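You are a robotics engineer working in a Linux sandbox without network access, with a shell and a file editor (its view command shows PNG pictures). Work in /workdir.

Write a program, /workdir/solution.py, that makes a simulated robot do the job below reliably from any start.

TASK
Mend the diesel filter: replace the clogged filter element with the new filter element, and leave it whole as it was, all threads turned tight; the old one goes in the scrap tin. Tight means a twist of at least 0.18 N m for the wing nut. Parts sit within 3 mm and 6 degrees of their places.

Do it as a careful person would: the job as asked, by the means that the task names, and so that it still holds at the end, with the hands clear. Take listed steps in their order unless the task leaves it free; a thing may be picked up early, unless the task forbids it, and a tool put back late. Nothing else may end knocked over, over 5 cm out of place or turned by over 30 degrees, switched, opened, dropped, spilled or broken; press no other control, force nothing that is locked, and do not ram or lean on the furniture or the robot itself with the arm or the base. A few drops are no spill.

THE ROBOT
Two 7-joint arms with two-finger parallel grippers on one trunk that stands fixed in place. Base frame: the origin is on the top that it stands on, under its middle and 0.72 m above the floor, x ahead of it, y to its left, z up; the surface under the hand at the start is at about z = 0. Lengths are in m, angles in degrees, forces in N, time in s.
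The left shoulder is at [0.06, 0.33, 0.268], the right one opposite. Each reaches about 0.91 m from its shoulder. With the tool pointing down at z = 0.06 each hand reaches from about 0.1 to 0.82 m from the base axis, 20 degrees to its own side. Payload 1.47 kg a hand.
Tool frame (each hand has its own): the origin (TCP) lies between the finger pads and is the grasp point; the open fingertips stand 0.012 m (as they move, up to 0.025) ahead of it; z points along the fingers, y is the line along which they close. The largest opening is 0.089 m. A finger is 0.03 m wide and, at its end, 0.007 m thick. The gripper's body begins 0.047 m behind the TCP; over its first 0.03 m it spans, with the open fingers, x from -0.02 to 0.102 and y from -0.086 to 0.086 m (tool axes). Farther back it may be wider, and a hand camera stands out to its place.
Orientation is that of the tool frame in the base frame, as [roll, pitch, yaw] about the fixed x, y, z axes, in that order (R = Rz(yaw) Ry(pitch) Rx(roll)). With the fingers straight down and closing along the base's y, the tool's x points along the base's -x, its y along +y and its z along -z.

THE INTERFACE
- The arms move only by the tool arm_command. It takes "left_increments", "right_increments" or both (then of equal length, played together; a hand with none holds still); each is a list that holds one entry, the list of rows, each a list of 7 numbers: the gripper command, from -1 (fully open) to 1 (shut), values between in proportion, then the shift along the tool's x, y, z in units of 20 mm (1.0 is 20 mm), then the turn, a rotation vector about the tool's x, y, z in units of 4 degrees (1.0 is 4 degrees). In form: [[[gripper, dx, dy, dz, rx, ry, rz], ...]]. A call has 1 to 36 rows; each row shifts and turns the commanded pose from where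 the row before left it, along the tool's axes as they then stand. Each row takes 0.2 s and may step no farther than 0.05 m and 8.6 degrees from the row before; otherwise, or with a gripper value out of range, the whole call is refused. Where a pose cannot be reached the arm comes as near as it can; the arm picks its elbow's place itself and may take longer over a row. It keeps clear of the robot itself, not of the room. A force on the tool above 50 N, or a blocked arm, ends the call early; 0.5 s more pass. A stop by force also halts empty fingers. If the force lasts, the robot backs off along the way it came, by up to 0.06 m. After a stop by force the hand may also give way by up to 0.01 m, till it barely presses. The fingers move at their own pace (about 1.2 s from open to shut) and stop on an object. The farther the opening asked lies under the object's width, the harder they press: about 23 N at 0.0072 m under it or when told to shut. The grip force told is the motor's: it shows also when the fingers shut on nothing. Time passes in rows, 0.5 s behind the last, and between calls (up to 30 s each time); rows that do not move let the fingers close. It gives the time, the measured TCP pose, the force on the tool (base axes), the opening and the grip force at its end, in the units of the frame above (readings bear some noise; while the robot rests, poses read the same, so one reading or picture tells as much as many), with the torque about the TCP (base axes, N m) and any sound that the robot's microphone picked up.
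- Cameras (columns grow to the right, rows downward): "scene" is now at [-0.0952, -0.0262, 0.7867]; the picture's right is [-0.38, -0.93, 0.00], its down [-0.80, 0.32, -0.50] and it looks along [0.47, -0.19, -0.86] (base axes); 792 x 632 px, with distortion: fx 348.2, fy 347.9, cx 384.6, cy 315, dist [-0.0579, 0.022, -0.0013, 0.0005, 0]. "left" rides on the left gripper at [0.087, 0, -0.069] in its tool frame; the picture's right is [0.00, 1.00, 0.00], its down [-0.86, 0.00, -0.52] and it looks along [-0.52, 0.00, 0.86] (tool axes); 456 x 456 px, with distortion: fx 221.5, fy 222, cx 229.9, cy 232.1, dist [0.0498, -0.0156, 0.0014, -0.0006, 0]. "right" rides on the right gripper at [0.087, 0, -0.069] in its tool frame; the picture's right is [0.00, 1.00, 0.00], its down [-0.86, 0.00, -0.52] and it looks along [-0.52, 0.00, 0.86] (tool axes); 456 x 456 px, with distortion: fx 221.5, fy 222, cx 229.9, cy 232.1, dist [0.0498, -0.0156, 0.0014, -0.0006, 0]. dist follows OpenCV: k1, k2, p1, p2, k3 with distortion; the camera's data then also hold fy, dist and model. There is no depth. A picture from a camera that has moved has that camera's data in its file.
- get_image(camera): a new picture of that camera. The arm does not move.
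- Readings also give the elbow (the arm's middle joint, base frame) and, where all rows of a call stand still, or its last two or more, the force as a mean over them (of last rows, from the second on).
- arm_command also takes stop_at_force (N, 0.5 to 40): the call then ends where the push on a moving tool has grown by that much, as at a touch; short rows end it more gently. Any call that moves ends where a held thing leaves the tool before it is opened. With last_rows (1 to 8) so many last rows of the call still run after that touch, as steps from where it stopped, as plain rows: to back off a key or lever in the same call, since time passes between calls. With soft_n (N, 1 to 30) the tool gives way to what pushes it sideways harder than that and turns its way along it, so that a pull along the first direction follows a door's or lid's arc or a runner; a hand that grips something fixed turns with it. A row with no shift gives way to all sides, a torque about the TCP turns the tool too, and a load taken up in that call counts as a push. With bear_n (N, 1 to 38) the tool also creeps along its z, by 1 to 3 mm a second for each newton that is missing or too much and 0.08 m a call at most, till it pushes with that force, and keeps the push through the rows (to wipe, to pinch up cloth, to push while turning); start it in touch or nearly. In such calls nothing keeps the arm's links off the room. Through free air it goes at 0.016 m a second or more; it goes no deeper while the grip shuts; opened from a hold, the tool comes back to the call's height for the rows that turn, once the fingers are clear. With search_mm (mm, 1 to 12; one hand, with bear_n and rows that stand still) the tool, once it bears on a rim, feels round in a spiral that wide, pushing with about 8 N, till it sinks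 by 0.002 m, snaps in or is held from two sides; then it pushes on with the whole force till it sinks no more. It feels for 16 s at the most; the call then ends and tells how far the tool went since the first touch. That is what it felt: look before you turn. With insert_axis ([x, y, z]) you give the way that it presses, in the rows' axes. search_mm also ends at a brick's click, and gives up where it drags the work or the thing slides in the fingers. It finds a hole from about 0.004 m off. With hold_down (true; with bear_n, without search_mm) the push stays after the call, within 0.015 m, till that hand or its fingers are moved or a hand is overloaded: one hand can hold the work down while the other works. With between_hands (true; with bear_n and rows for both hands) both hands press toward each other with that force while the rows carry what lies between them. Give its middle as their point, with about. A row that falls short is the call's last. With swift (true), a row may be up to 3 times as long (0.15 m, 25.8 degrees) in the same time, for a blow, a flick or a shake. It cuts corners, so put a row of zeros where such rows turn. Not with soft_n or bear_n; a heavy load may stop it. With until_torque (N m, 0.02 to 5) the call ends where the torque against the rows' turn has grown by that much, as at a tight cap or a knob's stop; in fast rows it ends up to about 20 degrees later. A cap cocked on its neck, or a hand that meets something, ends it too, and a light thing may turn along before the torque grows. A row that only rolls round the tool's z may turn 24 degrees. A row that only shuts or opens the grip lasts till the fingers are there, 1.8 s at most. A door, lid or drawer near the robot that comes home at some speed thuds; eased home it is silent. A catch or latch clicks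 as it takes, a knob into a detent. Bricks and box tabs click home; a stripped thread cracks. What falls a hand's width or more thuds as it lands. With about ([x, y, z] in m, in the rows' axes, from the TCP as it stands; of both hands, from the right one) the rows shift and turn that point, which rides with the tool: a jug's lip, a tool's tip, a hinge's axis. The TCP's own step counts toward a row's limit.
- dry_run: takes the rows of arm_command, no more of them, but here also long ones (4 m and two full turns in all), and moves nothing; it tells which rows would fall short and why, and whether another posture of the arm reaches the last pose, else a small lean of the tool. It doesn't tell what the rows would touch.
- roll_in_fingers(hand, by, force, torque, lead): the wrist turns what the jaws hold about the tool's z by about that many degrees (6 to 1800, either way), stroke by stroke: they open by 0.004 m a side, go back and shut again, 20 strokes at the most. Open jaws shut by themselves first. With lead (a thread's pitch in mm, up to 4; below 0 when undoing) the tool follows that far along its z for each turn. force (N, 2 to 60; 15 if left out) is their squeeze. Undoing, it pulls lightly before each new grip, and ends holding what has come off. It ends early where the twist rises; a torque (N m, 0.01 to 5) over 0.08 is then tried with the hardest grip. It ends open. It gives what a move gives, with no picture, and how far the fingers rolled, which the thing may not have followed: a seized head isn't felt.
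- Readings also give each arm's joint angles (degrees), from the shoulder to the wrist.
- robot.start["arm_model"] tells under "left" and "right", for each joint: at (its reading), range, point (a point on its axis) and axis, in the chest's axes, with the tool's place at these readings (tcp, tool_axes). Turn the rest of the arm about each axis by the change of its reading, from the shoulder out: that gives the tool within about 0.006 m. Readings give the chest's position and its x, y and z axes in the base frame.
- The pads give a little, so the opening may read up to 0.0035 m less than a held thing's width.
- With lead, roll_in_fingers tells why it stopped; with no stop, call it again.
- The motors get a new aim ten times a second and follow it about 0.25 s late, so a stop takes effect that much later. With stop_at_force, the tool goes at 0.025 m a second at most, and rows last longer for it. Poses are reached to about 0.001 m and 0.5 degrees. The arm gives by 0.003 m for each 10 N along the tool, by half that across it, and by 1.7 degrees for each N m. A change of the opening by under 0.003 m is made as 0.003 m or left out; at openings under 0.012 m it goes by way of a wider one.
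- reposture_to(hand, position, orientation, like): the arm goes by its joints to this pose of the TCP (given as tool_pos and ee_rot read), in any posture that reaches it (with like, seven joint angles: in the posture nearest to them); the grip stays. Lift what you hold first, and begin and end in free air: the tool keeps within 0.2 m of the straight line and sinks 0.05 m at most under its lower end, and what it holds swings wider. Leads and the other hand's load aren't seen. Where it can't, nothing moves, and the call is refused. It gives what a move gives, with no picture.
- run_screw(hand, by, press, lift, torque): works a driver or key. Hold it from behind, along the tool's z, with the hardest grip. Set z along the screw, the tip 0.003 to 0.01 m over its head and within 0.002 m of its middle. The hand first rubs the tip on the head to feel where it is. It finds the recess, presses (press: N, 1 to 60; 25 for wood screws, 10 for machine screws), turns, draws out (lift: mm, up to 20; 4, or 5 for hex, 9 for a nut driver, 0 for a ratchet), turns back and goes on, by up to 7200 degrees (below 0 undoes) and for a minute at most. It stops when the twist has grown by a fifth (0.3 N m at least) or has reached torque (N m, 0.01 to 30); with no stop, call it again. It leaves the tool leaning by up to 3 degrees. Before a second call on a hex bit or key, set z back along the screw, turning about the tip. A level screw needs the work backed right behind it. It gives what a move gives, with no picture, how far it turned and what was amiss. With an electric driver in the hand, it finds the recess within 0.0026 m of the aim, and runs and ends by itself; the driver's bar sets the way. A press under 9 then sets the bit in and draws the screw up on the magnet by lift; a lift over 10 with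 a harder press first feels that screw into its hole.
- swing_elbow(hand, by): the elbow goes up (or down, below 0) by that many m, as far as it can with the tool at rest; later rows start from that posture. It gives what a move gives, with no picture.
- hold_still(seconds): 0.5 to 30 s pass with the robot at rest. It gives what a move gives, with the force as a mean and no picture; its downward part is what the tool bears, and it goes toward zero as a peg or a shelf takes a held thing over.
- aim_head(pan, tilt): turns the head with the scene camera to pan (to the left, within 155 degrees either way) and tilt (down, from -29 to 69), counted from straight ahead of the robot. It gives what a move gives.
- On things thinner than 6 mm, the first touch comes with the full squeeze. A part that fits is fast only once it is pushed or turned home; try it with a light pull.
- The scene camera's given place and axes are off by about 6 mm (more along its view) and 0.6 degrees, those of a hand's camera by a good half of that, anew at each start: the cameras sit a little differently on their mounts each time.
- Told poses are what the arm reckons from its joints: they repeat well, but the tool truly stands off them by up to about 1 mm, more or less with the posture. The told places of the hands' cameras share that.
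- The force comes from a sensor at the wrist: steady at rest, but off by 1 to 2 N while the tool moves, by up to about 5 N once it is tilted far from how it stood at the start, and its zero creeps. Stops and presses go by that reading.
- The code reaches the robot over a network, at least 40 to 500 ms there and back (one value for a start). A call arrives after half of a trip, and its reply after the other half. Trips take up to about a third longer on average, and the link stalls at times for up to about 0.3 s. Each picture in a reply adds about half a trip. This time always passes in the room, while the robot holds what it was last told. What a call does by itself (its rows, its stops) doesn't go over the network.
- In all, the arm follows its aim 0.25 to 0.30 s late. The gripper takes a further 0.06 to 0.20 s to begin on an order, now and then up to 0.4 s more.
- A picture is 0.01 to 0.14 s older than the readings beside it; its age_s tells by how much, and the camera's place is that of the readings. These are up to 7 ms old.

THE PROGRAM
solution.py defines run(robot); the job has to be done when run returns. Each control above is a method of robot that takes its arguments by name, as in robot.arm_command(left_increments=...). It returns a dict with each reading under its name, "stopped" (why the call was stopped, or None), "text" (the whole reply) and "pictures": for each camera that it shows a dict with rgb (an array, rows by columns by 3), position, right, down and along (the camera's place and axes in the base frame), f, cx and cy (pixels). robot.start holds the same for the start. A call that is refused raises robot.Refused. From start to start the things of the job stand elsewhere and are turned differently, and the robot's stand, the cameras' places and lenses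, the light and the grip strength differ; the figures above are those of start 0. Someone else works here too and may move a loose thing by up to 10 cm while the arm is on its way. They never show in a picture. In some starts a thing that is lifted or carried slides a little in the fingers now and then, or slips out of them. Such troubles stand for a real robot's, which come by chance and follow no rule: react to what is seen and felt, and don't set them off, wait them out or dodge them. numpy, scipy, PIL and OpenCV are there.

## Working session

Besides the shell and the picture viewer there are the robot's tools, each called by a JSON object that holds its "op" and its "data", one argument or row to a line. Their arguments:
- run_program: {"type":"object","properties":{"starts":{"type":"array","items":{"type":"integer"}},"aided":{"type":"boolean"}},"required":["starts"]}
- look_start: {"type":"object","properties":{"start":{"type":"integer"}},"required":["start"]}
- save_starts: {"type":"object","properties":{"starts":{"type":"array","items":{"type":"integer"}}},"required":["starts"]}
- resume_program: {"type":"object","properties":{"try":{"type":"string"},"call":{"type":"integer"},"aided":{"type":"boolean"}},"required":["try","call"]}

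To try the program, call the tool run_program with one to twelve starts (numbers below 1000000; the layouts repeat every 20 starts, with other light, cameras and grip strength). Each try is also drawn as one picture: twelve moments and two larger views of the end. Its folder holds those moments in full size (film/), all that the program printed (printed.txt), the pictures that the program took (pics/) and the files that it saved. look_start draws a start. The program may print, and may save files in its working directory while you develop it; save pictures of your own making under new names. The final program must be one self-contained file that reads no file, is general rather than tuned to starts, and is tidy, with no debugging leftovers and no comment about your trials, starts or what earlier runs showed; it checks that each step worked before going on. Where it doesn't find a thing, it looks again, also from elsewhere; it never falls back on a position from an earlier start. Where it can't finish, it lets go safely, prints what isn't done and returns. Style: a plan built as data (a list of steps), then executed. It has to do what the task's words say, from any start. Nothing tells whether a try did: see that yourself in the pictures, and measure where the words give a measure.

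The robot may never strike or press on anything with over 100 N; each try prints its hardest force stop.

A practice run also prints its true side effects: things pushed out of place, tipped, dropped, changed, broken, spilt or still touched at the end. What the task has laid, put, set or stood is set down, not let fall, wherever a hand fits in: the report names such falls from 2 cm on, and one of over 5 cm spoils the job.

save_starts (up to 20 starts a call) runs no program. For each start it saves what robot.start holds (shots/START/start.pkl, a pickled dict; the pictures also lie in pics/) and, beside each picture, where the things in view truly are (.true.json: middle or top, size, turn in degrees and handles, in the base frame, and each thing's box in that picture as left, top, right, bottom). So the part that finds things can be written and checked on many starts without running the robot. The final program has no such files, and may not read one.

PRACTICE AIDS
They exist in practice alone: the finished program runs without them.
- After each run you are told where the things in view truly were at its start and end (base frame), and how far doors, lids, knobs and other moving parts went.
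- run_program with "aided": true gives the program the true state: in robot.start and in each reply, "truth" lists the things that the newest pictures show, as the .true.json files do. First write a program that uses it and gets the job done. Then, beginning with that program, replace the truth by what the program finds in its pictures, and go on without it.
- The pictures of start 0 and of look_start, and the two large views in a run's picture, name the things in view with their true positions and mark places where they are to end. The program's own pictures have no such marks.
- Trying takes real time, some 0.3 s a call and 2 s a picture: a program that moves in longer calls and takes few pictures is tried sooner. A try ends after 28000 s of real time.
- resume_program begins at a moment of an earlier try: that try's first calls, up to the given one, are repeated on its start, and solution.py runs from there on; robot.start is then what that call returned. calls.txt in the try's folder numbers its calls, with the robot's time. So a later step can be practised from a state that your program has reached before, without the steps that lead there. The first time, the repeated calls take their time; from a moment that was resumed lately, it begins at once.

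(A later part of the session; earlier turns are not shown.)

```bash
cd /workdir && sed -n 331,800p src/50_job.py; cat dev/harness.py
```

```text
        aim = self.hand.aim
        return self.hand.move(Stance(aim.position + PITCH * (yaw - aim.yaw) / 360 * UP, yaw, opening=0), swing=swing, **guard)

    def regrip(self, yaw):
        """Lets go of the wings, swings back to that yaw, and takes them again."""
        wide = self.hand.aim.but(opening=2 * NUT.radius + 0.009)
        self.hand.follow([wide, *wide.toward(wide.but(yaw=yaw), swing=23), wide.but(yaw=yaw, opening=0)])
        if not self.holds():
            del self.bench.things['nut']
            raise Trouble('the jaws did not close on the wings')

    def thread_holds(self):
        """Whether the nut withstands a light pull."""
        start = self.hand.aim
        pulled = start.shifted(2.2 * MM * UP)
        self.hand.follow([pulled] * 5)
        pull = self.tare - self.hand.read('force')[2]
        self.hand.move(start)
        return pull > 2.2

    def unscrew(self):
        for _ in range(20):
            self.twist(0)
            if not self.thread_holds():
                self.bench.things['nut'] = upright(NUT, self.bench.stud_top, self.hand.aim.position[2] - KINDS['nut'].hold)
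                return
            self.regrip(-180)
        raise Trouble('the wing nut does not come off')

    def start_thread(self):
        """Sets the held nut on the stud and gives it half a turn; True if the thread has caught."""
        hand, load = self.hand, self.load
        touch = self.bench.stud_top[2] + load.pose.origin[2]
        hand.move(hand.aim.at_height(touch + 0.006), 0.005)
        if not 0.2 * MM < hand.feel_down(touch - 0.005, 0.001, 3) < 0.01:
            return False
        self.check_load()
        self.held = self.load = None
        self.bench.things['nut'] = upright(NUT, self.bench.stud_top, self.bench.stud_top[2] - PITCH / 2)
        self.twist(-180)
        if self.thread_holds():
            hand.set_jaws(0.02)
            return True
        self.held, self.load = 'nut', load
        del self.bench.things['nut']
        return False

    def tighten(self):
        hand = self.hand
        if 'nut' not in self.bench.things or not self.bench.on_stud('nut'):
            self.fit('nut')
        self.grasp('nut', self.bench.plain_grips('nut')[0][1])
        for _ in range(20):
            if not self.twist(-180, until_torque=0.1):
                break
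            self.regrip(0)
        torques = [0.0]
        while torques[-1] < TIGHT and len(torques) < 11:
            self.twist(hand.aim.yaw - 2.5)
            hand.rest()
            torques.append(hand.read('torque')[2])
        self.bench.things['nut'] = upright(NUT, self.bench.stud_top, hand.aim.position[2] - KINDS['nut'].hold, hand.aim.yaw)
        hand.set_jaws(0.03)
        if max(torques) < 0.21:
            raise Trouble('the wing nut is not tight yet')
        print(f'The wing nut is turned tight with {max(torques):.2f} N m.')

    # -------- the elements and the parts over them

    def scrap(self, name):
        """Sets the part down in the tin, standing or lying."""
        bench = self.bench
        if 'tin' in bench.things:
            self.inspect('tin', bench.things.pop('tin').middle)
        self.locate('tin')
        self.locate(name)
        lying = abs(bench.things[name].pose.tilt - 90) < 2 * UPRIGHT
        grip = self.reachable(best_first(bench.pinches(name, [0]))) if lying else self.plain_grip(name)
        if grip:
            self.grasp(name, grip)
            self.lift(name)
        elif bench.in_tin(bench.things[name]):
            return
        else:
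            self.take(name)
        stance, tin = self.hand.aim.but(opening=self.width + 0.012), bench.things['tin']
        goal = self.reachable(best_first(bench.into_tin(name, self.load, stance)), load=self.load)
        if not goal:
            raise Trouble('there is no way into the tin')
        self.confirm('tin', self.look_from(goal.shifted(0.08 * UP)))
        self.set_down(goal.shifted(bench.things['tin'].middle - tin.middle))
        if not (self.inspect(name, bench.things.pop(name).middle) and bench.in_tin(bench.things[name])):
            raise Trouble(f'the {KINDS[name].title} is not in the tin')

    def line_up(self, offset):
        """Brings the load's hole over the stud, by what the picture shows of both."""
        hand, bench, kind = self.hand, self.bench, KINDS[self.held]

        def over_stud():
            down = Stance(np.zeros(3), 0, opening=0)
            hole, foot = (down.pose.outward(self.load.pose.outward(z * UP)) for z in (kind.mouth, 0))
            return down.but(position=bench.stud_top + 0.015 * UP - at(hole, foot[2]))

        view = self.look_from(over_stud())
        self.confirm('body', view)
        sighting = settle([self.load.carried(view.tool)], kind.materials, [view], bench.others(), HELD, 1)
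        if sighting.edges < 0.25 or sighting.thing.pose.tilt > 6:
            raise Trouble(f'the {kind.title} has shifted in the fingers')
        self.load = sighting.thing.carried(view.tool.inverse())
        hand.move(over_stud().shifted(at(offset, 0)))

    def slide_on(self):
        """Lowers the load over the stud, slowly where it may meet something; True if it came down to its seat."""
        hand, name = self.hand, self.held
        hang = self.load.pose.origin[2]
        entry, seat = self.bench.stud_top[2] - KINDS[name].mouth + hang, self.bench.seat(name).pose.origin[2] + hang
        path = [hand.aim]
        for z, step in ((entry + 0.004, 0.004), (entry - 0.004, 0.001), (seat + 0.004, 0.004), (seat - 0.005, 0.0015)):
            path += path[-1].toward(hand.aim.at_height(z), step)
        hand.follow(path[1:], stop_at_force=2.5)
        if hand.aim.position[2] > seat + 0.005:
            return False
        self.let_go(self.bench.seat(name))
        self.confirm(name, self.look_from(hand.aim.at_height(max(hand.aim.position[2], 0.2)).but(opening=0.07)), SEATED)
        if apart(self.bench.things[name], self.bench.seat(name)) > 3 * MM:
            raise Trouble(f'the {KINDS[name].title} does not sit right')
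        return True

    def fit(self, name):
        """Puts the part on the stud: down on its seat, or, if it is the nut, with its thread started."""
        self.take(name)
        for offset in FEELING:
            self.line_up(offset)
            if self.start_thread() if name == 'nut' else self.slide_on():
                return
        raise Trouble(f'the {KINDS[name].title} does not go onto the stud')

    def check(self):
        """Looks the whole over once more, and leaves the hand clear."""
        bench = self.bench
        view = self.look_from(Stance(at(bench.stud_top, 0.22), 0))
        for name in ('body', 'cover', 'nut'):
            self.confirm(name, view, LEVEL if name == 'body' else SEATED)
        if abs(bench.things['nut'].pose.origin[2] - bench.seat('nut').pose.origin[2]) > 3 * MM:
            raise Trouble('the wing nut stands too high')
        if not (self.inspect('old', bench.things.pop('old', bench.things['tin']).middle) and bench.in_tin(bench.things['old'])):
            self.scrap('old')
        self.go_home()

    # -------- when something has gone wrong

    def regroup(self):
        """Gets the hand up and empty; what it still holds is set down on the board."""
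        hand, self.views = self.hand, None
        hand.rest(1.5)
        if self.load and not self.holds():
            self.held = self.load = None
        if not self.load and hand.aim.opening == 0:
            hand.set_jaws(min(max(hand.opening, self.width) + 0.012, FULLY_OPEN))
        if self.home:
            self.go_home()
        if self.load:
            name, stance = self.held, hand.aim.but(opening=self.width + 0.012)
            goal = self.reachable(best_first(self.bench.on_board(name, self.load, stance)), load=self.load)
            if not goal:
                raise Trouble(f'there is no room to set the {KINDS[name].title} down')
            self.set_down(goal)
            self.inspect(name, self.bench.things.pop(name).middle)

    def attempt(self, action, *arguments, tries=7):
        """Does a step, beginning it anew after each trouble; False if it can't be done."""
        troubled = False
        for number in range(tries + 1):
            try:
                if troubled:
                    self.regroup()
                if number < tries:
                    action(self, *arguments)
                return number < tries
            except (Trouble, self.robot.Refused) as trouble:
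                print(f'Trouble: {trouble}')
                troubled = True
        return False


PLAN = [
    ('find the filter', Job.find_filter),
    ('measure where the filter stands', Job.measure),
    ('find the scrap tin', Job.locate, 'tin'),
    ('have the new element stand ready', Job.clear, 'new'),
    ('undo the wing nut and set it aside', Job.clear, 'nut'),
    ('set the copper washer aside', Job.clear, 'washer'),
    ('set the cover aside', Job.clear, 'cover'),
    ('set the pressure plate aside', Job.clear, 'plate'),
    ('put the clogged element in the scrap tin', Job.scrap, 'old'),
    ('fit the new element', Job.fit, 'new'),
    ('fit the pressure plate', Job.fit, 'plate'),
    ('fit the cover', Job.fit, 'cover'),
    ('fit the copper washer', Job.fit, 'washer'),
    ('start the wing nut on its thread', Job.fit, 'nut'),
    ('tighten the wing nut', Job.tighten),
    ('check the work', Job.check),
]


def run(robot):
    job = Job(robot)
    for number, (_, *step) in enumerate(PLAN):
        if not job.attempt(*step):
            print('Not done:', '; '.join(title for title, *_ in PLAN[number:]))
            return
    print('The filter is mended.')


# ---------------------------------------------------------------- DEV HARNESS
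import builtins, pickle, traceback, time as _time
DROPS = 0
_log = None; _T = {}; _S = dict(t=0, n=0, step='', troubles=[], job=None, hist=[])
_NM = dict(nut='wing nut', washer='copper washer', cover='filter cover', plate='pressure plate', old='clogged filter element', new='new filter element', tin='scrap tin', body='filter body')
def print(*a):
    t = ' '.join(str(x) for x in a); _log.write(f"[{_S['t']:.0f}] {t}\n"); _log.flush()
    if t.startswith(('Trouble', 'Not done', 'The ', 'DROP')): _S['troubles'].append(f"{_S['t']:.0f}:" + t.replace('Trouble: ', '').replace('the ', '')[:70])
def _mm(v): return '(' + ' '.join(f'{x * 1e3:.1f}' for x in v) + ')'
def _err(name, thing):
    t = _T.get(_NM[name])
    return f" | true d={_mm(thing.middle - t['centre'])} tilt {t['tilt']}" if t else ''
def _pk(things): return {k: (t.pose.origin, t.pose.axes) for k, t in things.items()}
class _Robot:
    def __init__(self, r): self.r, self.start, self.Refused = r, r.start, r.Refused
    def __getattr__(self, name):
        def call(**kw):
            _S['calls'] = _S.get('calls', 0) + 1
            rep = getattr(self.r, name)(**kw); _S['t'] = rep.get('time_s', _S['t'])
            for t in rep.get('truth') or []: _T[t['name']] = t
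            if name == 'dry_run':
                if 'fall short' in rep['text']: print('  dry', rep['text'][:140].replace('\n', ' '))
            elif name == 'get_image':
                j = _S['job']; pic = dict(rep['pictures'][kw['camera']]); pic['rgb'] = cv2.imencode('.png', np.asarray(pic['rgb']))[1]
                m = j.hand.mount
                pickle.dump(dict(pic=pic, truth=rep.get('truth'), all=dict(_T), rep={k: v for k, v in j.hand.reading.items() if k not in ('pictures', 'truth')}, things=_pk(j.bench.things), held=j.held,
                                 load=j.load and _pk(dict(l=j.load))['l'], board=j.bench.board and _pk(dict(l=j.bench.board))['l'], mount=(m.offset.origin, m.offset.axes, m.bias, m.seat and m.seat.origin, m.seat and m.seat.axes, m.gain)),
                            open(f"{_S['n']:03d}_{_S['step']}.pk", 'wb')); _S['n'] += 1
            else:
                x = [l for l in rep['text'].split('\n') if not l.startswith(('left_', 'right_', 'time_s', 'chest', 'head', 'left joints', 'right joints', 'stops so', 'truth'))]
                if x: print('  #%d' % _S['calls'], ' | '.join(x).replace('the force on the tool changed by as much as was asked', 'TOUCH').split('; the commanded')[0][:170], rep['right_tool_pos'], rep['right_force'], 'w', rep['right_width'])
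            return rep
        return call
_judged = []
_settle = settle
def settle(*a, **k):
    s = _settle(*a, **k); _judged.append(s); return s
def _wrap(cls, name, after=None, before=None):
    f = getattr(cls, name)
    def g(self, *a, **k):
        if before: before(self, *a, **k)
        r = f(self, *a, **k)
        if after: after(self, r, *a, **k)
        return r
    setattr(cls, name, g)
def _sg(name, s): return f"{name} e={s.edges:.2f} c={s.colour:.2f} x={s.extent:.0f} at {_mm(s.thing.middle)} tilt {s.thing.pose.tilt:.0f}" + _err(name, s.thing)
def _st(s): return f"{_mm(s.position)} y{s.yaw:.0f} l{s.lean:.0f} w{s.opening * 1e3:.0f}"
_wrap(Job, 'sighted', lambda j, r, name, *a: print(f"  sighted p{_S['n'] - 1}", r, _sg(name, _judged[-1])))
_wrap(Job, 'inspect', lambda j, r, name, place, *a: print(f"  inspect p{_S['n'] - 1}", r, _mm(place), _sg(name, _judged[-1])))
_wrap(Job, 'grasp', lambda j, r, name, g: print('  grasped', name, _st(j.hand.aim), 'w', j.width), lambda j, name, g: print(' grasp', name, _st(g)))
_wrap(Job, 'set_down', None, lambda j, g: print(' set_down', j.held, _st(g)))
_wrap(Job, 'thread_holds', lambda j, r: print('  thread', r, _mm(j.hand.aim.position)))
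_wrap(Job, 'line_up', lambda j, r, off: print(f"  line_up p{_S['n'] - 1}", _mm(off), 'load', _mm(j.load.pose.origin), _sg(j.held, _judged[-1]), 'aim-meas', _mm(j.hand.aim.position - j.hand.pose.origin)))
_wrap(Job, 'slide_on', lambda j, r: print('  slide_on', r))
_wrap(Job, 'find_filter', lambda j, r: print('  filter', [round(s.edges, 2) for s in _judged], _mm(j.bench.stud_top), _err('body', j.bench.things['body'])))
_wrap(Job, 'measure', lambda j, r: print('  measured', _mm(j.bench.stud_top), _err('body', j.bench.things['body']), 'nut', round(heading(j.bench.things['nut'].pose.axes[:, 0])), 'mount', _mm(j.hand.mount.offset.origin), j.hand.mount.gain.round(2)))
_wrap(Job, 'places', lambda j, r, name, *a: print('  places', name, [_mm(p[0][:2]) for p in r], _T.get(_NM[name], {}).get('centre')))
_wrap(Hand, 'reposture', None, lambda h, *a: print('  REPOSTURE', h.read('joint angles')))
def _begin(j, action, *a):
    _S['job'] = j; _S['step'] = '_'.join([action.__name__.replace('g', 'x') if action.__name__ == 'g' else action.__name__, *a]); print('STEP', _S['step'], 'call', _S.get('calls'), 'cpu %.0f' % _time.process_time())
_wrap(Job, 'attempt', None, _begin)
_travel = Job.travel
def _dropping(j, goal):
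    rng = _S['rng']
    if j.load and _S['drops'] > 0 and length((goal.position - j.hand.aim.position)[:2]) > 0.05 and rng.random() < 0.3:
        _S['drops'] -= 1; h = j.hand; a, b, c = j.route(h.aim, goal.but(opening=0), j.load); h.move(a); path = a.toward(b, 0.025); k = int(rng.integers(len(path)))
        print('DROP', j.held, k, len(path)); h.follow(path[:k] + [s.but(opening=min(j.width + 0.03, FULLY_OPEN)) for s in path[k:k + 3]]); h.set_jaws(0); j.check_load()
    _travel(j, goal)
Job.travel = _dropping
_run = run
def run(robot):
    global _log
    _log = open('log.txt', 'w'); cv2.setNumThreads(1)
    _S['rng'] = np.random.default_rng(int(abs(sum(robot.start['right_tool_pos']) * 1e4 + np.asarray(robot.start['pictures']['right']['rgb']).sum()))); _S['drops'] = DROPS
    for t in robot.start.get('truth') or []: _T[t['name']] = t
    try: _run(_Robot(robot))
    except Exception: print('CRASH', traceback.format_exc()); _S['troubles'].append('CRASH ' + traceback.format_exc()[-200:])
    builtins.print(' | '.join(_S['troubles']), 't=%.0f' % _S['t'])
```

```bash
cd /workdir; ls runs | tail; cat runs/014_start118/log.txt | cut -c1-260 | sed -n 1,140p
```

```text
013_start51
013_start52
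013_start53
013_start54
013_start55
013_start57
013_start59
014_start101
014_start102
014_start118
[0] STEP find_filter call None cpu 2
[3] STEP measure call 3 cpu 4
[9]   dry right hand would fall short: row 3, 4 (row 3: the arm is stretched; short by 0.048 m and 21.0 degrees; no clear posture reaches the last pos
[45] STEP locate_tin call 33 cpu 14
[45]   places tin ['(230.3 15.9)', '(245.3 25.9)', '(235.3 10.9)'] [0.235, 0.022, 0.033]
[70]   inspect p12 True (230.3 15.9 17.5) tin e=0.77 c=0.17 x=3025 at (234.8 22.1 33.2) tilt 0 | true d=(-0.2 0.1 0.2) tilt 0
[70] STEP clear_new call 46 cpu 23
[70]   places new ['(438.0 24.0)', '(546.0 -412.0)'] [0.452, 0.013, 0.05]
[93]   inspect p15 True (438.0 24.0 39.5) new e=0.78 c=0.19 x=1489 at (450.9 13.1 50.4) tilt 2 | true d=(-1.1 0.1 0.4) tilt 0
[93] STEP clear_nut call 60 cpu 30
[93]  grasp nut (349.9 191.1 183.0) y-90 l0 w20
[108]   sighted p16 True body e=0.71 c=-0.14 x=619 at (349.6 190.5 84.0) tilt 0 | true d=(-0.4 -0.5 -0.0) tilt 0
[108]   sighted p16 True nut e=0.73 c=-0.15 x=390 at (349.6 191.2 156.7) tilt 0 | true d=(-0.4 0.2 -0.3) tilt 0
[114]   grasped nut (349.6 190.6 183.0) y-90 l0 w0 w 0.004
[119]   thread True (349.6 190.6 183.4)
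[131]   thread False (349.6 190.6 184.2)
[132]   #77 stopped in row 3 (right hand): TOUCH [0.3475, 0.1891, 0.1843] [-4.3, -3.2, 1.7] w 0.004
[133] Trouble: the wing nut is stuck
[143]   REPOSTURE [-67.8 -21.5 110.5  84.   20.3  88.2 -46.4]
[146]   dry right hand would fall short: row 3, 4 (row 3: the arm is stretched; short by 0.056 m and 25.0 degrees; no clear posture reaches the last pos
[158]   places nut ['(349.6 190.6)', '(-50.0 -100.0)', '(-50.0 -266.0)', '(-50.0 -372.0)'] [0.349, 0.189, 0.158]
[170]   inspect p22 True (349.6 190.6 153.0) nut e=0.74 c=-0.28 x=1048 at (348.0 188.8 158.8) tilt 1 | true d=(-1.0 -0.2 0.8) tilt 0
[170]  grasp nut (348.4 188.8 183.1) y1 l0 w20
[188]   sighted p23 True body e=0.74 c=-0.10 x=787 at (348.6 189.0 84.0) tilt 0 | true d=(-0.4 0.0 -0.0) tilt 0
[188]   sighted p23 True nut e=0.73 c=-0.27 x=417 at (349.3 189.2 156.8) tilt 0 | true d=(0.3 0.2 -1.2) tilt 0
[194]   grasped nut (348.6 189.0 183.1) y2 l0 w0 w 0.004
[198]   thread True (348.6 189.0 183.1)
[210]   thread True (348.6 189.0 183.9)
[221]   thread True (348.6 189.0 184.6)
[232]   thread False (348.6 189.0 185.3)
[234]   #125 stopped in row 3 (right hand): TOUCH [0.3477, 0.1874, 0.1857] [-3.1, -3.5, 2.1] w 0.004
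[235] Trouble: the wing nut is stuck
[244]   REPOSTURE [ 31.1  11.5  30.3  84.4  -5.9  85.7 -28.6]
[246]   dry right hand would fall short: row 3, 4 (row 3: the arm is stretched; short by 0.056 m and 24.0 degrees; no clear posture reaches the last pos
[258]   places nut ['(348.6 189.0)', '(320.0 122.0)', '(262.0 46.0)', '(350.0 152.0)', '(-50.0 -266.0)', '(-50.0 -370.0)', '(-50.0 -96.0)'] [0.349, 0.187, 0.16]
[270]   inspect p29 True (348.6 189.0 153.0) nut e=0.74 c=-0.21 x=1045 at (348.3 187.3 161.0) tilt 0 | true d=(-0.7 0.3 1.0) tilt 0
[270]  grasp nut (348.3 187.3 187.2) y0 l0 w20
[288]   sighted p30 True body e=0.74 c=-0.19 x=748 at (348.7 187.2 84.0) tilt 0 | true d=(-0.3 0.2 0.0) tilt 0
[288]   sighted p30 True nut e=0.74 c=-0.21 x=408 at (347.9 187.3 161.0) tilt 0 | true d=(-1.1 0.3 1.0) tilt 0
[295]   grasped nut (348.7 187.2 187.2) y1 l0 w0 w 0.004
[299]   thread True (348.7 187.2 187.2)
[310]   thread True (348.7 187.2 188.0)
[321]   thread True (348.7 187.2 188.8)
[332]   thread True (348.7 187.2 189.6)
[344]   thread True (348.7 187.2 190.4)
[355]   thread False (348.7 187.2 191.2)
[356]  set_down nut (250.2 173.0 53.0) y0 l0 w20
[363]   #184 stopped in row 10 (right hand): TOUCH [0.2495, 0.1735, 0.0547] [0.9, 0.4, 0.1] w 0.004
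[366]   sighted p31 True nut e=0.70 c=-0.14 x=425 at (249.3 173.5 26.8) tilt 0 | true d=(0.3 0.5 -0.2) tilt 0
[366] STEP clear_washer call 188 cpu 67
[366]  grasp washer (348.7 187.2 165.7) y0 l0 w46
[372]   sighted p32 True body e=0.74 c=-0.22 x=881 at (348.4 187.5 84.0) tilt 0 | true d=(-0.6 0.5 0.0) tilt 0
[372]   sighted p32 True washer e=0.74 c=0.39 x=258 at (348.2 187.6 142.5) tilt 0 | true d=(-0.8 0.6 -0.5) tilt 0
[379]   grasped washer (348.4 187.5 165.7) y-8 l0 w0 w 0.0296
[381]  set_down washer (254.0 240.4 40.7) y0 l0 w46
[388]   #201 stopped in row 11 (right hand): TOUCH [0.2526, 0.2413, 0.0404] [0.3, 0.0, 0.2] w 0.0289
[390]   sighted p33 True washer e=0.83 c=0.38 x=303 at (253.2 240.9 17.5) tilt 0 | true d=(-0.8 -0.1 -0.5) tilt 0
[390] STEP clear_cover call 205 cpu 69
[390]  grasp cover (348.4 187.5 154.5) y0 l0 w40
[397]   sighted p34 True body e=0.75 c=-0.23 x=885 at (348.3 187.4 84.0) tilt 0 | true d=(-0.7 0.4 0.0) tilt 0
[397]   sighted p34 True cover e=0.66 c=0.54 x=1094 at (348.2 187.5 105.0) tilt 0 | true d=(-0.8 0.5 -1.0) tilt 0
[405]   grasped cover (348.3 187.5 154.5) y-9 l0 w0 w 0.0236
[410]  set_down cover (350.5 45.0 99.0) y0 l0 w40
[416]   #218 stopped in row 9 (right hand): TOUCH [0.3498, 0.045, 0.1012] [0.4, 0.1, -2.2] w 0.0232
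[419]   sighted p35 True cover e=0.69 c=0.52 x=1107 at (350.4 45.4 49.5) tilt 0 | true d=(-0.6 0.4 -0.5) tilt 0
[419] STEP clear_plate call 222 cpu 72
[419]  grasp plate (348.3 187.5 134.0) y0 l0 w36
[426]   sighted p36 True body e=0.77 c=-0.08 x=1356 at (348.3 187.3 84.0) tilt 0 | true d=(-0.7 0.3 0.0) tilt 0
[426]   sighted p36 True plate e=0.83 c=0.38 x=386 at (348.4 187.4 112.0) tilt 0 | true d=(-0.6 0.4 0.0) tilt 0
[434]   grasped plate (348.3 187.3 134.0) y0 l0 w0 w 0.0199
[437]  set_down plate (452.8 123.2 44.0) y-90 l0 w36
[446]   #235 stopped in row 10 (right hand): TOUCH [0.4515, 0.124, 0.0442] [0.5, 0.1, -0.8] w 0.0199
[448]   sighted p37 True plate e=0.77 c=0.62 x=488 at (451.8 123.8 22.0) tilt 0 | true d=(-0.2 0.8 0.0) tilt 0
[448] STEP scrap_old call 239 cpu 75
[464]   inspect p40 True (234.9 22.1 32.6) tin e=0.77 c=0.17 x=3044 at (234.8 21.9 33.1) tilt 0 | true d=(-0.2 -0.1 0.1) tilt 0
[464]  grasp old (348.3 187.3 110.0) y0 l0 w68
[474]   sighted p41 True body e=0.76 c=-0.09 x=1413 at (348.2 187.5 84.0) tilt 0 | true d=(-0.8 0.5 0.0) tilt 0
[474]   sighted p41 True old e=0.68 c=0.65 x=429 at (348.3 187.5 70.0) tilt 0 | true d=(-0.7 0.5 0.0) tilt 0
[484]   grasped old (348.2 187.5 110.0) y-8 l0 w0 w 0.0511
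[494]   sighted p42 True tin e=0.63 c=0.32 x=868 at (234.8 22.0 32.6) tilt 0 | true d=(-0.2 0.0 -0.4) tilt 0
[494]  set_down old (234.7 22.0 93.1) y8 l0 w63
[501]   #268 stopped in row 9 (right hand): TOUCH [0.2338, 0.0222, 0.0955] [0.4, -0.6, 0.0] w 0.0503
[516]   inspect p45 True (234.8 22.0 53.1) old e=0.79 c=0.72 x=1406 at (235.5 22.4 55.0) tilt 0 | true d=(-0.5 0.4 1.0) tilt 0
[516] STEP fit_new call 283 cpu 88
[516]  grasp new (452.1 13.0 90.0) y-240 l0 w68
[533]   sighted p46 True new e=0.73 c=0.42 x=724 at (452.2 12.8 50.1) tilt 0 | true d=(0.2 -0.2 0.1) tilt 0
[537]   sighted p47 True new e=0.72 c=0.44 x=802 at (451.3 13.8 50.1) tilt 0 | true d=(-0.7 0.8 0.1) tilt 0
[540]   grasped new (452.2 12.8 90.0) y-233 l0 w0 w 0.0507
[551]   sighted p48 True body e=0.74 c=0.01 x=1145 at (348.6 187.4 84.0) tilt 0 | true d=(-0.4 0.4 0.0) tilt 0
[553]   line_up p48 (0.0 0.0) load (0.4 0.4 74.5) new e=0.69 c=0.29 x=668 at (347.0 188.3 203.7) tilt 0 | true d=(-1.0 1.3 0.7) tilt 1 aim-meas (0.7 0.2 0.0)
[563]   #300 stopped in row 7 (right hand): TOUCH [0.3483, 0.1873, 0.1097] [0.8, 0.2, -0.3] w 0.0507
[570]   sighted p49 True new e=0.84 c=0.05 x=416 at (348.2 187.5 69.6) tilt 0 | true d=(0.2 0.5 -0.4) tilt 0
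[570]   slide_on True
[570] STEP fit_plate call 306 cpu 92
[570]  grasp plate (451.8 123.8 44.0) y30 l0 w36
[576]   sighted p50 True plate e=0.76 c=0.56 x=503 at (451.8 123.5 22.0) tilt 0 | true d=(-0.2 0.5 -0.0) tilt 0
[580]   sighted p51 True plate e=0.77 c=0.41 x=450 at (451.8 123.4 22.0) tilt 0 | true d=(-0.2 0.4 0.0) tilt 0
[583]   grasped plate (451.8 123.5 44.0) y21 l0 w0 w 0.0199
[587] Trouble: the pressure plate has slipped out of the hand
[600]   REPOSTURE [ -2.3  30.6  82.4  83.  -30.4  92.2 -12.2]
[602]   dry right hand would fall short: row 3, 4 (row 3: the arm is stretched; short by 0.056 m and 23.0 degrees; no clear posture reaches the last pos
[614]   places plate ['(450.0 124.0)', '(348.5 187.4)', '(296.0 36.0)', '(350.0 140.0)', '(556.0 -440.0)', '(438.0 -580.0)'] [0.452, 0.124, 0.022]
[627]   inspect p57 True (450.0 124.0 14.3) plate e=0.77 c=0.83 x=941 at (452.0 124.3 22.4) tilt 2 | true d=(0.0 0.3 0.4) tilt 0
[627]  grasp plate (451.9 124.2 44.0) y30 l0 w36
[646]   sighted p58 True plate e=0.76 c=0.69 x=507 at (452.0 124.3 22.0) tilt 0 | true d=(-0.0 0.3 -0.0) tilt 0
[650]   sighted p59 True plate e=0.78 c=0.54 x=467 at (452.0 124.1 22.0) tilt 0 | true d=(-0.0 0.1 0.0) tilt 0
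[653]   grasped plate (452.0 124.3 44.0) y30 l0 w0 w 0.0192
[658]   sighted p60 True body e=0.77 c=-0.06 x=1259 at (348.5 187.2 84.0) tilt 0 | true d=(-0.5 0.2 0.0) tilt 0
[661]   line_up p60 (0.0 0.0) load (0.5 0.0 27.7) plate e=0.77 c=0.10 x=410 at (348.9 186.4 176.1) tilt 0 | true d=(-1.1 0.4 3.1) tilt 0 aim-meas (-0.6 0.9 0.6)
[664]   #363 stopped in row 12 (right hand): TOUCH [0.3488, 0.186, 0.1796] [-0.4, 0.5, 0.2] w 0.0192
[664]   slide_on False
[665]   sighted p61 True body e=0.77 c=-0.07 x=1259 at (348.0 187.4 84.0) tilt 0 | true d=(-1.0 0.4 0.0) tilt 0
[667]   line_up p61 (1.1 0.0) load (0.4 0.0 27.8) plate e=0.78 c=0.18 x=406 at (348.6 186.3 175.0) tilt 0 | true d=(-1.4 0.3 1.0) tilt 0 aim-meas (0.0 1.1 0.3)
[670]   #367 stopped in row 10 (right hand): TOUCH [0.3496, 0.1863, 0.1803] [0.1, 0.2, -1.1] w 0.0192
[670]   slide_on False
[672]   sighted p62 True body e=0.77 c=-0.07 x=1267 at (347.9 187.3 84.0) tilt 0 | true d=(-1.1 0.3 0.0) tilt 0
[674]   line_up p62 (-1.1 0.0) load (0.5 0.0 27.7) plate e=0.77 c=0.18 x=406 at (348.8 185.8 175.3) tilt 0 | true d=(0.8 -0.2 2.3) tilt 0 aim-meas (-0.4 1.2 0.5)
[679]   #372 stopped in row 17 (right hand): TOUCH [0.3476, 0.1864, 0.1628] [0.1, 0.4, -1.0] w 0.0192
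[679]   slide_on False
[681]   sighted p63 True body e=0.78 c=-0.09 x=1258 at (348.0 187.3 84.0) tilt 0 | true d=(-1.0 0.3 0.0) tilt 0
[683]   line_up p63 (0.0 1.0) load (0.4 0.0 27.7) plate e=0.78 c=0.17 x=406 at (348.1 186.4 174.6) tilt 0 | true d=(-0.9 0.4 1.6) tilt 0 aim-meas (-0.6 1.9 0.6)
[689]   #377 stopped in row 25 (right hand): TOUCH [0.3489, 0.1872, 0.1339] [0.3, 0.2, 0.1] w 0.0192
[696]   sighted p64 True plate e=0.82 c=0.90 x=375 at (348.2 187.2 113.4) tilt 0 | true d=(-0.8 0.2 1.4) tilt 0
[696]   slide_on True
[696] STEP fit_cover call 383 cpu 109
[696]  grasp cover (350.5 45.4 99.0) y-240 l0 w40
[707]   sighted p65 True cover e=0.71 c=0.70 x=1117 at (350.8 45.2 49.4) tilt 0 | true d=(-0.2 0.2 -0.6) tilt 0
[711]   sighted p66 True cover e=0.68 c=0.67 x=1153 at (350.8 45.2 49.3) tilt 0 | true d=(-0.2 0.2 -0.7) tilt 0
[714]   grasped cover (350.8 45.2 99.0) y-239 l0 w0 w 0.0232
[724]   sighted p67 True body e=0.73 c=-0.15 x=872 at (348.6 187.1 84.0) tilt 0 | true d=(-0.4 0.1 0.0) tilt 0
[727]   line_up p67 (0.0 0.0) load (-0.9 0.1 84.6) cover e=0.64 c=0.44 x=1095 at (350.4 185.9 202.4) tilt 1 | true d=(0.4 0.9 -0.6) tilt 0 aim-meas (-1.0 1.5 -0.1)
[733]   #399 stopped in row 26 (right hand): TOUCH [0.3474, 0.186, 0.1848] [0.2, 2.1, -1.2] w 0.0232
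[733]   slide_on False
[735]   sighted p68 True body e=0.74 c=-0.23 x=863 at (348.5 187.1 84.0) tilt 0 | true d=(-0.5 0.1 0.0) tilt 0
[738]   line_up p68 (1.1 0.0) load (-1.0 0.1 84.6) cover e=0.64 c=0.45 x=1094 at (348.8 185.0 202.3) tilt 1 | true d=(-1.2 0.0 -0.7) tilt 0 aim-meas (-0.7 1.5 0.1)
[744]   #404 stopped in row 27 (right hand): TOUCH [0.3486, 0.186, 0.1853] [-0.4, 1.0, -1.2] w 0.0232
[744]   slide_on False
[748]   sighted p69 True body e=0.75 c=-0.23 x=866 at (348.5 187.0 84.0) tilt 0 | true d=(-0.5 -0.0 0.0) tilt 0
[750]   line_up p69 (-1.1 0.0) load (-1.0 0.1 84.6) cover e=0.65 c=0.46 x=1094 at (348.7 184.9 202.5) tilt 1 | true d=(-0.3 -0.1 -0.5) tilt 0 aim-meas (-1.5 1.8 0.5)
[756]   #410 stopped in row 27 (right hand): TOUCH [0.3466, 0.186, 0.1848] [0.2, 0.4, -1.6] w 0.0232
```

```bash
cd /workdir && cat dev/eng.py; ls runs/014_start118 | head -100 | tr '\n' ' '; grep -h line_up runs/014_*/log.txt | cut -c1-200
```

```text
import os; os.environ['OMP_NUM_THREADS']=os.environ['OPENBLAS_NUM_THREADS']='1'
import sys,glob,pickle,os,time; sys.path.insert(0,'/workdir/dev')
from data import load,crop,label,sheet,tag
for _f in sorted(glob.glob('/workdir/src/[0-9]*.py')): exec(compile(open(_f).read(),_f,'exec'))
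np.set_printoptions(legacy='1.25',suppress=True,linewidth=160)
BA=pickle.load(open('/workdir/dev/ba.pkl','rb'))
SH=dict(nut=NUT,washer=WASHER,cover=COVER,plate=PLATE,old=ELEMENT,new=ELEMENT,body=BODY,tin=TIN,board=BOARD)
def ba_mount(run):
    m=Mount(); x=BA[run]; m.offset=Pose(x[:3],Rotation.from_rotvec(x[3:]).as_matrix()); return m
def view_of(f,mount=None):
    d=load(f); r=d['rep']
    v=View(d['pic'],mount or ba_mount(f.split('/')[-2]),Pose(r['right_tool_pos'],Rotation.from_euler('xyz',r['right_ee_rot'],degrees=True).as_matrix()),float(r['right_width'])); v.d=d; v.tag=tag(f); return v
def true_thing(t,n):
    R=turn('z',t['yaw']); return Thing(SH[n],Pose(np.array(t['centre'])-R@(SH[n].height/2*UP),R))
def overlay(v,things,c=None,half=None,size=450,others=(),text=''):
    c=things[0].middle if c is None else c; half=half or things[0].shape.reach*1.25
    uv=v.project(c); s=v.lens[0,0]*half/v.camera.inward(c)[2]; k=size/2/s; M=np.array([[k,0,size/2-k*uv[0]],[0,k,size/2-k*uv[1]]])
    im=cv2.warpAffine(v.rgb,M,(size,size),flags=cv2.INTER_CUBIC)[:,:,::-1].copy()
    for t in things:
        st=v.trace(t,[o for o in [*things,*others] if o is not t]); px,n,l=v.draw(t.pose,*st)
        for p in px@M[:,:2].T+M[:,2]: cv2.circle(im,(int(p[0]*8),int(p[1]*8)),8,(0,255,0),-1,cv2.LINE_AA,3)
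    return label(label(im,getattr(v,'tag','')),text,26)
def G(p): return sorted(glob.glob('/workdir/runs/'+p))
def cal_mount(run):
    a=pickle.load(open('/workdir/dev/mounts.pkl','rb'))[run]; m=Mount(); m.offset=Pose(a[0],a[1]); m.bias=a[2]; m.seat=Pose(a[3],a[4]); m.gain=a[5] if len(a)>5 else np.ones(3); return m
MAT=dict(nut=('steel',),washer=('copper',),cover=('paint',),plate=('brass',),old=('soot',),new=('paper','steel'),tin=('steel',),body=('steel',))
cv2.setNumThreads(1)
000_find_filter.pk 001_measure.pk 002_measure.pk 003_measure.pk 004_measure.pk 005_measure.pk 006_measure.pk 007_measure.pk 008_measure.pk 009_measure.pk 010_locate_tin.pk 011_locate_tin.pk 012_locate_tin.pk 013_clear_new.pk 014_clear_new.pk 015_clear_new.pk 016_clear_nut.pk 017_clear_nut.pk 018_clear_nut.pk 019_clear_nut.pk 020_clear_nut.pk 021_clear_nut.pk 022_clear_nut.pk 023_clear_nut.pk 024_clear_nut.pk 025_clear_nut.pk 026_clear_nut.pk 027_clear_nut.pk 028_clear_nut.pk 029_clear_nut.pk 030_clear_nut.pk 031_clear_nut.pk 032_clear_washer.pk 033_clear_washer.pk 034_clear_cover.pk 035_clear_cover.pk 036_clear_plate.pk 037_clear_plate.pk 038_scrap_old.pk 039_scrap_old.pk 040_scrap_old.pk 041_scrap_old.pk 042_scrap_old.pk 043_scrap_old.pk 044_scrap_old.pk 045_scrap_old.pk 046_fit_new.pk 047_fit_new.pk 048_fit_new.pk 049_fit_new.pk 050_fit_plate.pk 051_fit_plate.pk 052_fit_plate.pk 053_fit_plate.pk 054_fit_plate.pk 055_fit_plate.pk 056_fit_plate.pk 057_fit_plate.pk 058_fit_plate.pk 059_fit_plate.pk 060_fit_plate.pk 061_fit_plate.pk 062_fit_plate.pk 063_fit_plate.pk 064_fit_plate.pk 065_fit_cover.pk 066_fit_cover.pk 067_fit_cover.pk 068_fit_cover.pk 069_fit_cover.pk 070_fit_cover.pk 071_fit_cover.pk 072_fit_washer.pk 073_fit_washer.pk 074_fit_washer.pk 075_fit_washer.pk 076_fit_washer.pk 077_fit_washer.pk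 078_fit_washer.pk 079_fit_nut.pk 080_fit_nut.pk 081_fit_nut.pk 082_tighten.pk 083_check.pk 084_check.pk 085_check.pk 086_check.pk calls.txt film film.png log.txt pics printed.txt solution.py [507]   line_up p47 (0.0 0.0) load (0.9 0.1 74.1) new e=0.69 c=0.45 x=695 at (298.4 142.2 203.4) tilt 0 | true d=(-1.6 0.2 1.4) tilt 180 aim-meas (-0.5 -0.1 1.1)
[542]   line_up p51 (0.0 0.0) load (0.7 0.1 28.0) plate e=0.79 c=0.04 x=417 at (298.5 141.6 175.9) tilt 0 | true d=(-1.5 -0.4 2.9) tilt 0 aim-meas (-0.5 0.0 0.4)
[582]   line_up p55 (0.0 0.0) load (0.7 0.1 83.9) cover e=0.65 c=0.57 x=1154 at (299.2 141.9 202.8) tilt 1 | true d=(0.2 -0.1 -0.2) tilt 0 aim-meas (-0.3 -0.4 0.1)
[614]   line_up p59 (0.0 0.0) load (-0.8 0.1 26.2) washer e=0.87 c=-0.40 x=268 at (299.5 142.1 169.1) tilt 0 | true d=(1.5 1.1 -1.9) tilt 0 aim-meas (-0.1 0.0 0.1)
[648]   line_up p63 (0.0 0.0) load (-0.7 0.1 38.0) nut e=0.55 c=-0.43 x=140 at (298.8 141.2 180.3) tilt 2 | true d=(-0.2 0.2 0.3) tilt 0 aim-meas (-0.4 0.0 -0.4)
[429]   line_up p35 (0.0 0.0) load (-1.3 0.3 75.1) new e=0.71 c=0.57 x=673 at (350.6 42.0 203.1) tilt 1 | true d=(2.6 -0.0 0.1) tilt 0 aim-meas (-0.1 -0.9 0.2)
[470]   line_up p39 (0.0 0.0) load (-1.8 0.1 29.8) plate e=0.73 c=-0.22 x=372 at (352.0 41.9 174.4) tilt 1 | true d=(3.0 -0.1 -1.6) tilt 0 aim-meas (-0.4 -0.8 -0.4)
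[516]   line_up p43 (0.0 0.0) load (-0.5 0.4 84.3) cover e=0.54 c=0.39 x=1122 at (351.0 41.5 201.9) tilt 0 | true d=(-0.0 0.5 -0.1) tilt 0 aim-meas (-0.9 -0.3 0.2)
[551]   line_up p47 (0.0 0.0) load (-0.8 0.2 26.6) washer e=0.84 c=-0.54 x=266 at (351.6 41.3 169.5) tilt 2 | true d=(2.6 0.3 -1.5) tilt 0 aim-meas (-0.4 -0.5 0.2)
[588]   line_up p51 (0.0 0.0) load (-1.7 0.2 37.9) nut e=0.51 c=0.02 x=119 at (351.4 41.9 179.6) tilt 2 | true d=(1.4 -0.1 -0.4) tilt 0 aim-meas (-1.0 -1.0 0.4)
[553]   line_up p48 (0.0 0.0) load (0.4 0.4 74.5) new e=0.69 c=0.29 x=668 at (347.0 188.3 203.7) tilt 0 | true d=(-1.0 1.3 0.7) tilt 1 aim-meas (0.7 0.2 0.0)
[661]   line_up p60 (0.0 0.0) load (0.5 0.0 27.7) plate e=0.77 c=0.10 x=410 at (348.9 186.4 176.1) tilt 0 | true d=(-1.1 0.4 3.1) tilt 0 aim-meas (-0.6 0.9 0.6)
[667]   line_up p61 (1.1 0.0) load (0.4 0.0 27.8) plate e=0.78 c=0.18 x=406 at (348.6 186.3 175.0) tilt 0 | true d=(-1.4 0.3 1.0) tilt 0 aim-meas (0.0 1.1 0.3)
[674]   line_up p62 (-1.1 0.0) load (0.5 0.0 27.7) plate e=0.77 c=0.18 x=406 at (348.8 185.8 175.3) tilt 0 | true d=(0.8 -0.2 2.3) tilt 0 aim-meas (-0.4 1.2 0.5)
[683]   line_up p63 (0.0 1.0) load (0.4 0.0 27.7) plate e=0.78 c=0.17 x=406 at (348.1 186.4 174.6) tilt 0 | true d=(-0.9 0.4 1.6) tilt 0 aim-meas (-0.6 1.9 0.6)
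[727]   line_up p67 (0.0 0.0) load (-0.9 0.1 84.6) cover e=0.64 c=0.44 x=1095 at (350.4 185.9 202.4) tilt 1 | true d=(0.4 0.9 -0.6) tilt 0 aim-meas (-1.0 1.5 -0.1)
[738]   line_up p68 (1.1 0.0) load (-1.0 0.1 84.6) cover e=0.64 c=0.45 x=1094 at (348.8 185.0 202.3) tilt 1 | true d=(-1.2 0.0 -0.7) tilt 0 aim-meas (-0.7 1.5 0.1)
[750]   line_up p69 (-1.1 0.0) load (-1.0 0.1 84.6) cover e=0.65 c=0.46 x=1094 at (348.7 184.9 202.5) tilt 1 | true d=(-0.3 -0.1 -0.5) tilt 0 aim-meas (-1.5 1.8 0.5)
[762]   line_up p70 (0.0 1.0) load (-1.0 0.1 84.6) cover e=0.64 c=0.44 x=1094 at (348.9 185.2 202.4) tilt 1 | true d=(-0.1 -0.8 -0.6) tilt 0 aim-meas (-0.1 1.3 -0.2)
[798]   line_up p74 (0.0 0.0) load (0.4 0.1 26.6) washer e=0.81 c=0.35 x=285 at (348.7 185.2 169.8) tilt 0 | true d=(-0.3 0.2 -1.2) tilt 0 aim-meas (-1.2 1.0 -0.1)
[805]   line_up p75 (1.1 0.0) load (0.0 0.1 26.9) washer e=0.81 c=0.35 x=288 at (349.4 184.7 170.8) tilt 1 | true d=(0.4 -0.3 -1.2) tilt 0 aim-meas (-0.6 1.9 -0.9)
[813]   line_up p76 (-1.1 0.0) load (-0.2 0.1 27.2) washer e=0.81 c=0.05 x=287 at (349.0 184.9 171.5) tilt 1 | true d=(2.0 -0.1 -0.5) tilt 0 aim-meas (-0.6 1.4 -0.5)
[821]   line_up p77 (0.0 1.0) load (0.0 0.1 26.9) washer e=0.81 c=0.39 x=288 at (348.4 185.8 171.1) tilt 1 | true d=(-0.6 -0.2 0.1) tilt 0 aim-meas (-1.2 1.8 0.9)
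[852]   line_up p81 (0.0 0.0) load (0.6 0.1 37.9) nut e=0.56 c=-0.56 x=133 at (348.3 185.1 180.1) tilt 1 | true d=(-0.7 0.1 0.1) tilt 0 aim-meas (-0.6 1.6 0.2)
```

```bash
cd /workdir && head -c 2500 runs/014_start118/calls.txt; echo; sed -n 68,80p runs/014_start118/calls.txt | cut -c1-300; nproc
```

```text
1 2.1 s arm_command
2 3.2 s arm_command
3 3.5 s get_image
4 9.0 s arm_command
5 9.3 s dry_run
6 9.5 s dry_run
7 12.8 s arm_command
8 13.1 s get_image
9 13.5 s dry_run
10 16.8 s arm_command
11 17.1 s get_image
12 17.5 s dry_run
13 20.9 s arm_command
14 21.1 s get_image
15 24.2 s arm_command
16 24.5 s get_image
17 26.1 s arm_command
18 27.2 s arm_command
19 27.5 s get_image
20 28.7 s arm_command
21 31.9 s arm_command
22 33.1 s arm_command
23 33.4 s get_image
24 34.6 s arm_command
25 37.8 s arm_command
26 38.1 s get_image
27 40.1 s arm_command
28 41.1 s arm_command
29 41.4 s get_image
30 42.6 s arm_command
31 44.2 s arm_command
32 45.4 s arm_command
33 45.7 s get_image
34 58.4 s dry_run
35 59.5 s arm_command
36 61.5 s arm_command
37 62.5 s arm_command
38 62.8 s get_image
39 64.0 s arm_command
40 65.4 s arm_command
41 66.4 s arm_command
42 66.7 s get_image
43 67.9 s arm_command
44 69.4 s arm_command
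45 70.4 s arm_command
46 70.7 s get_image
47 76.2 s dry_run
48 77.2 s arm_command
49 83.9 s arm_command
50 84.9 s arm_command
51 85.2 s get_image
52 86.4 s arm_command
53 87.8 s arm_command
54 88.9 s arm_command
55 89.2 s get_image
56 90.4 s arm_command
57 91.8 s arm_command
58 92.8 s arm_command
59 93.1 s get_image
60 100.5 s dry_run
61 100.8 s dry_run
62 101.5 s dry_run
63 102.5 s arm_command
64 106.8 s arm_command
65 107.8 s arm_command
66 108.1 s get_image
67 110.8 s arm_command
68 112.8 s arm_command
69 114.5 s arm_command
70 116.5 s arm_command
71 118.3 s arm_command
72 119.4 s arm_command
73 124.8 s arm_command
74 128.1 s arm_command
75 129.9 s arm_command
76 130.9 s arm_command
77 132.3 s arm_command
78 133.4 s arm_command
79 135.6 s hold_still
80 137.5 s arm_command
81 139.5 s arm_command
82 139.8 s dry_run
83 143.1 s arm_command
84 146.4 s reposture_to
85 146.7 s dry_run
86 147.0 s dry_run
87 150.2 s arm_command
88 150.5 s get_image
89 151.0 s dry_run
90 154.2 s arm_command
91 154.5 s get_image
92 155.0 s dry_run
93 158.2 s arm_command
94 158.5 s get_image
95 160.4 s dry_run
96 165.9 s arm_command
97 166.2 s get_image
98 168.0 s arm_command
99 168.3 s get_image
100 170.0 s arm_command
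101 170.3 s get_image
102 183.0 s dry_run
103 183.7 s dry_run
104 185.9 s arm_command
105 187.8 s arm_command
106 188.1 s get_image
107 190.8 s arm_command
108 192.9 s arm_command
109 194.5 s arm_command
110 195.5 s arm_command
111 197.4 s arm_command
112 198.4 s arm_command
113 204.0 s arm_command
114 207.3 s arm_command
115 209.1 s arm_command
116 210.2 s arm_command
117 2
68 112.8 s arm_command
69 114.5 s arm_command
70 116.5 s arm_command
71 118.3 s arm_command
72 119.4 s arm_command
73 124.8 s arm_command
74 128.1 s arm_command
75 129.9 s arm_command
76 130.9 s arm_command
77 132.3 s arm_command
78 133.4 s arm_command
79 135.6 s hold_still
80 137.5 s arm_command
2
```

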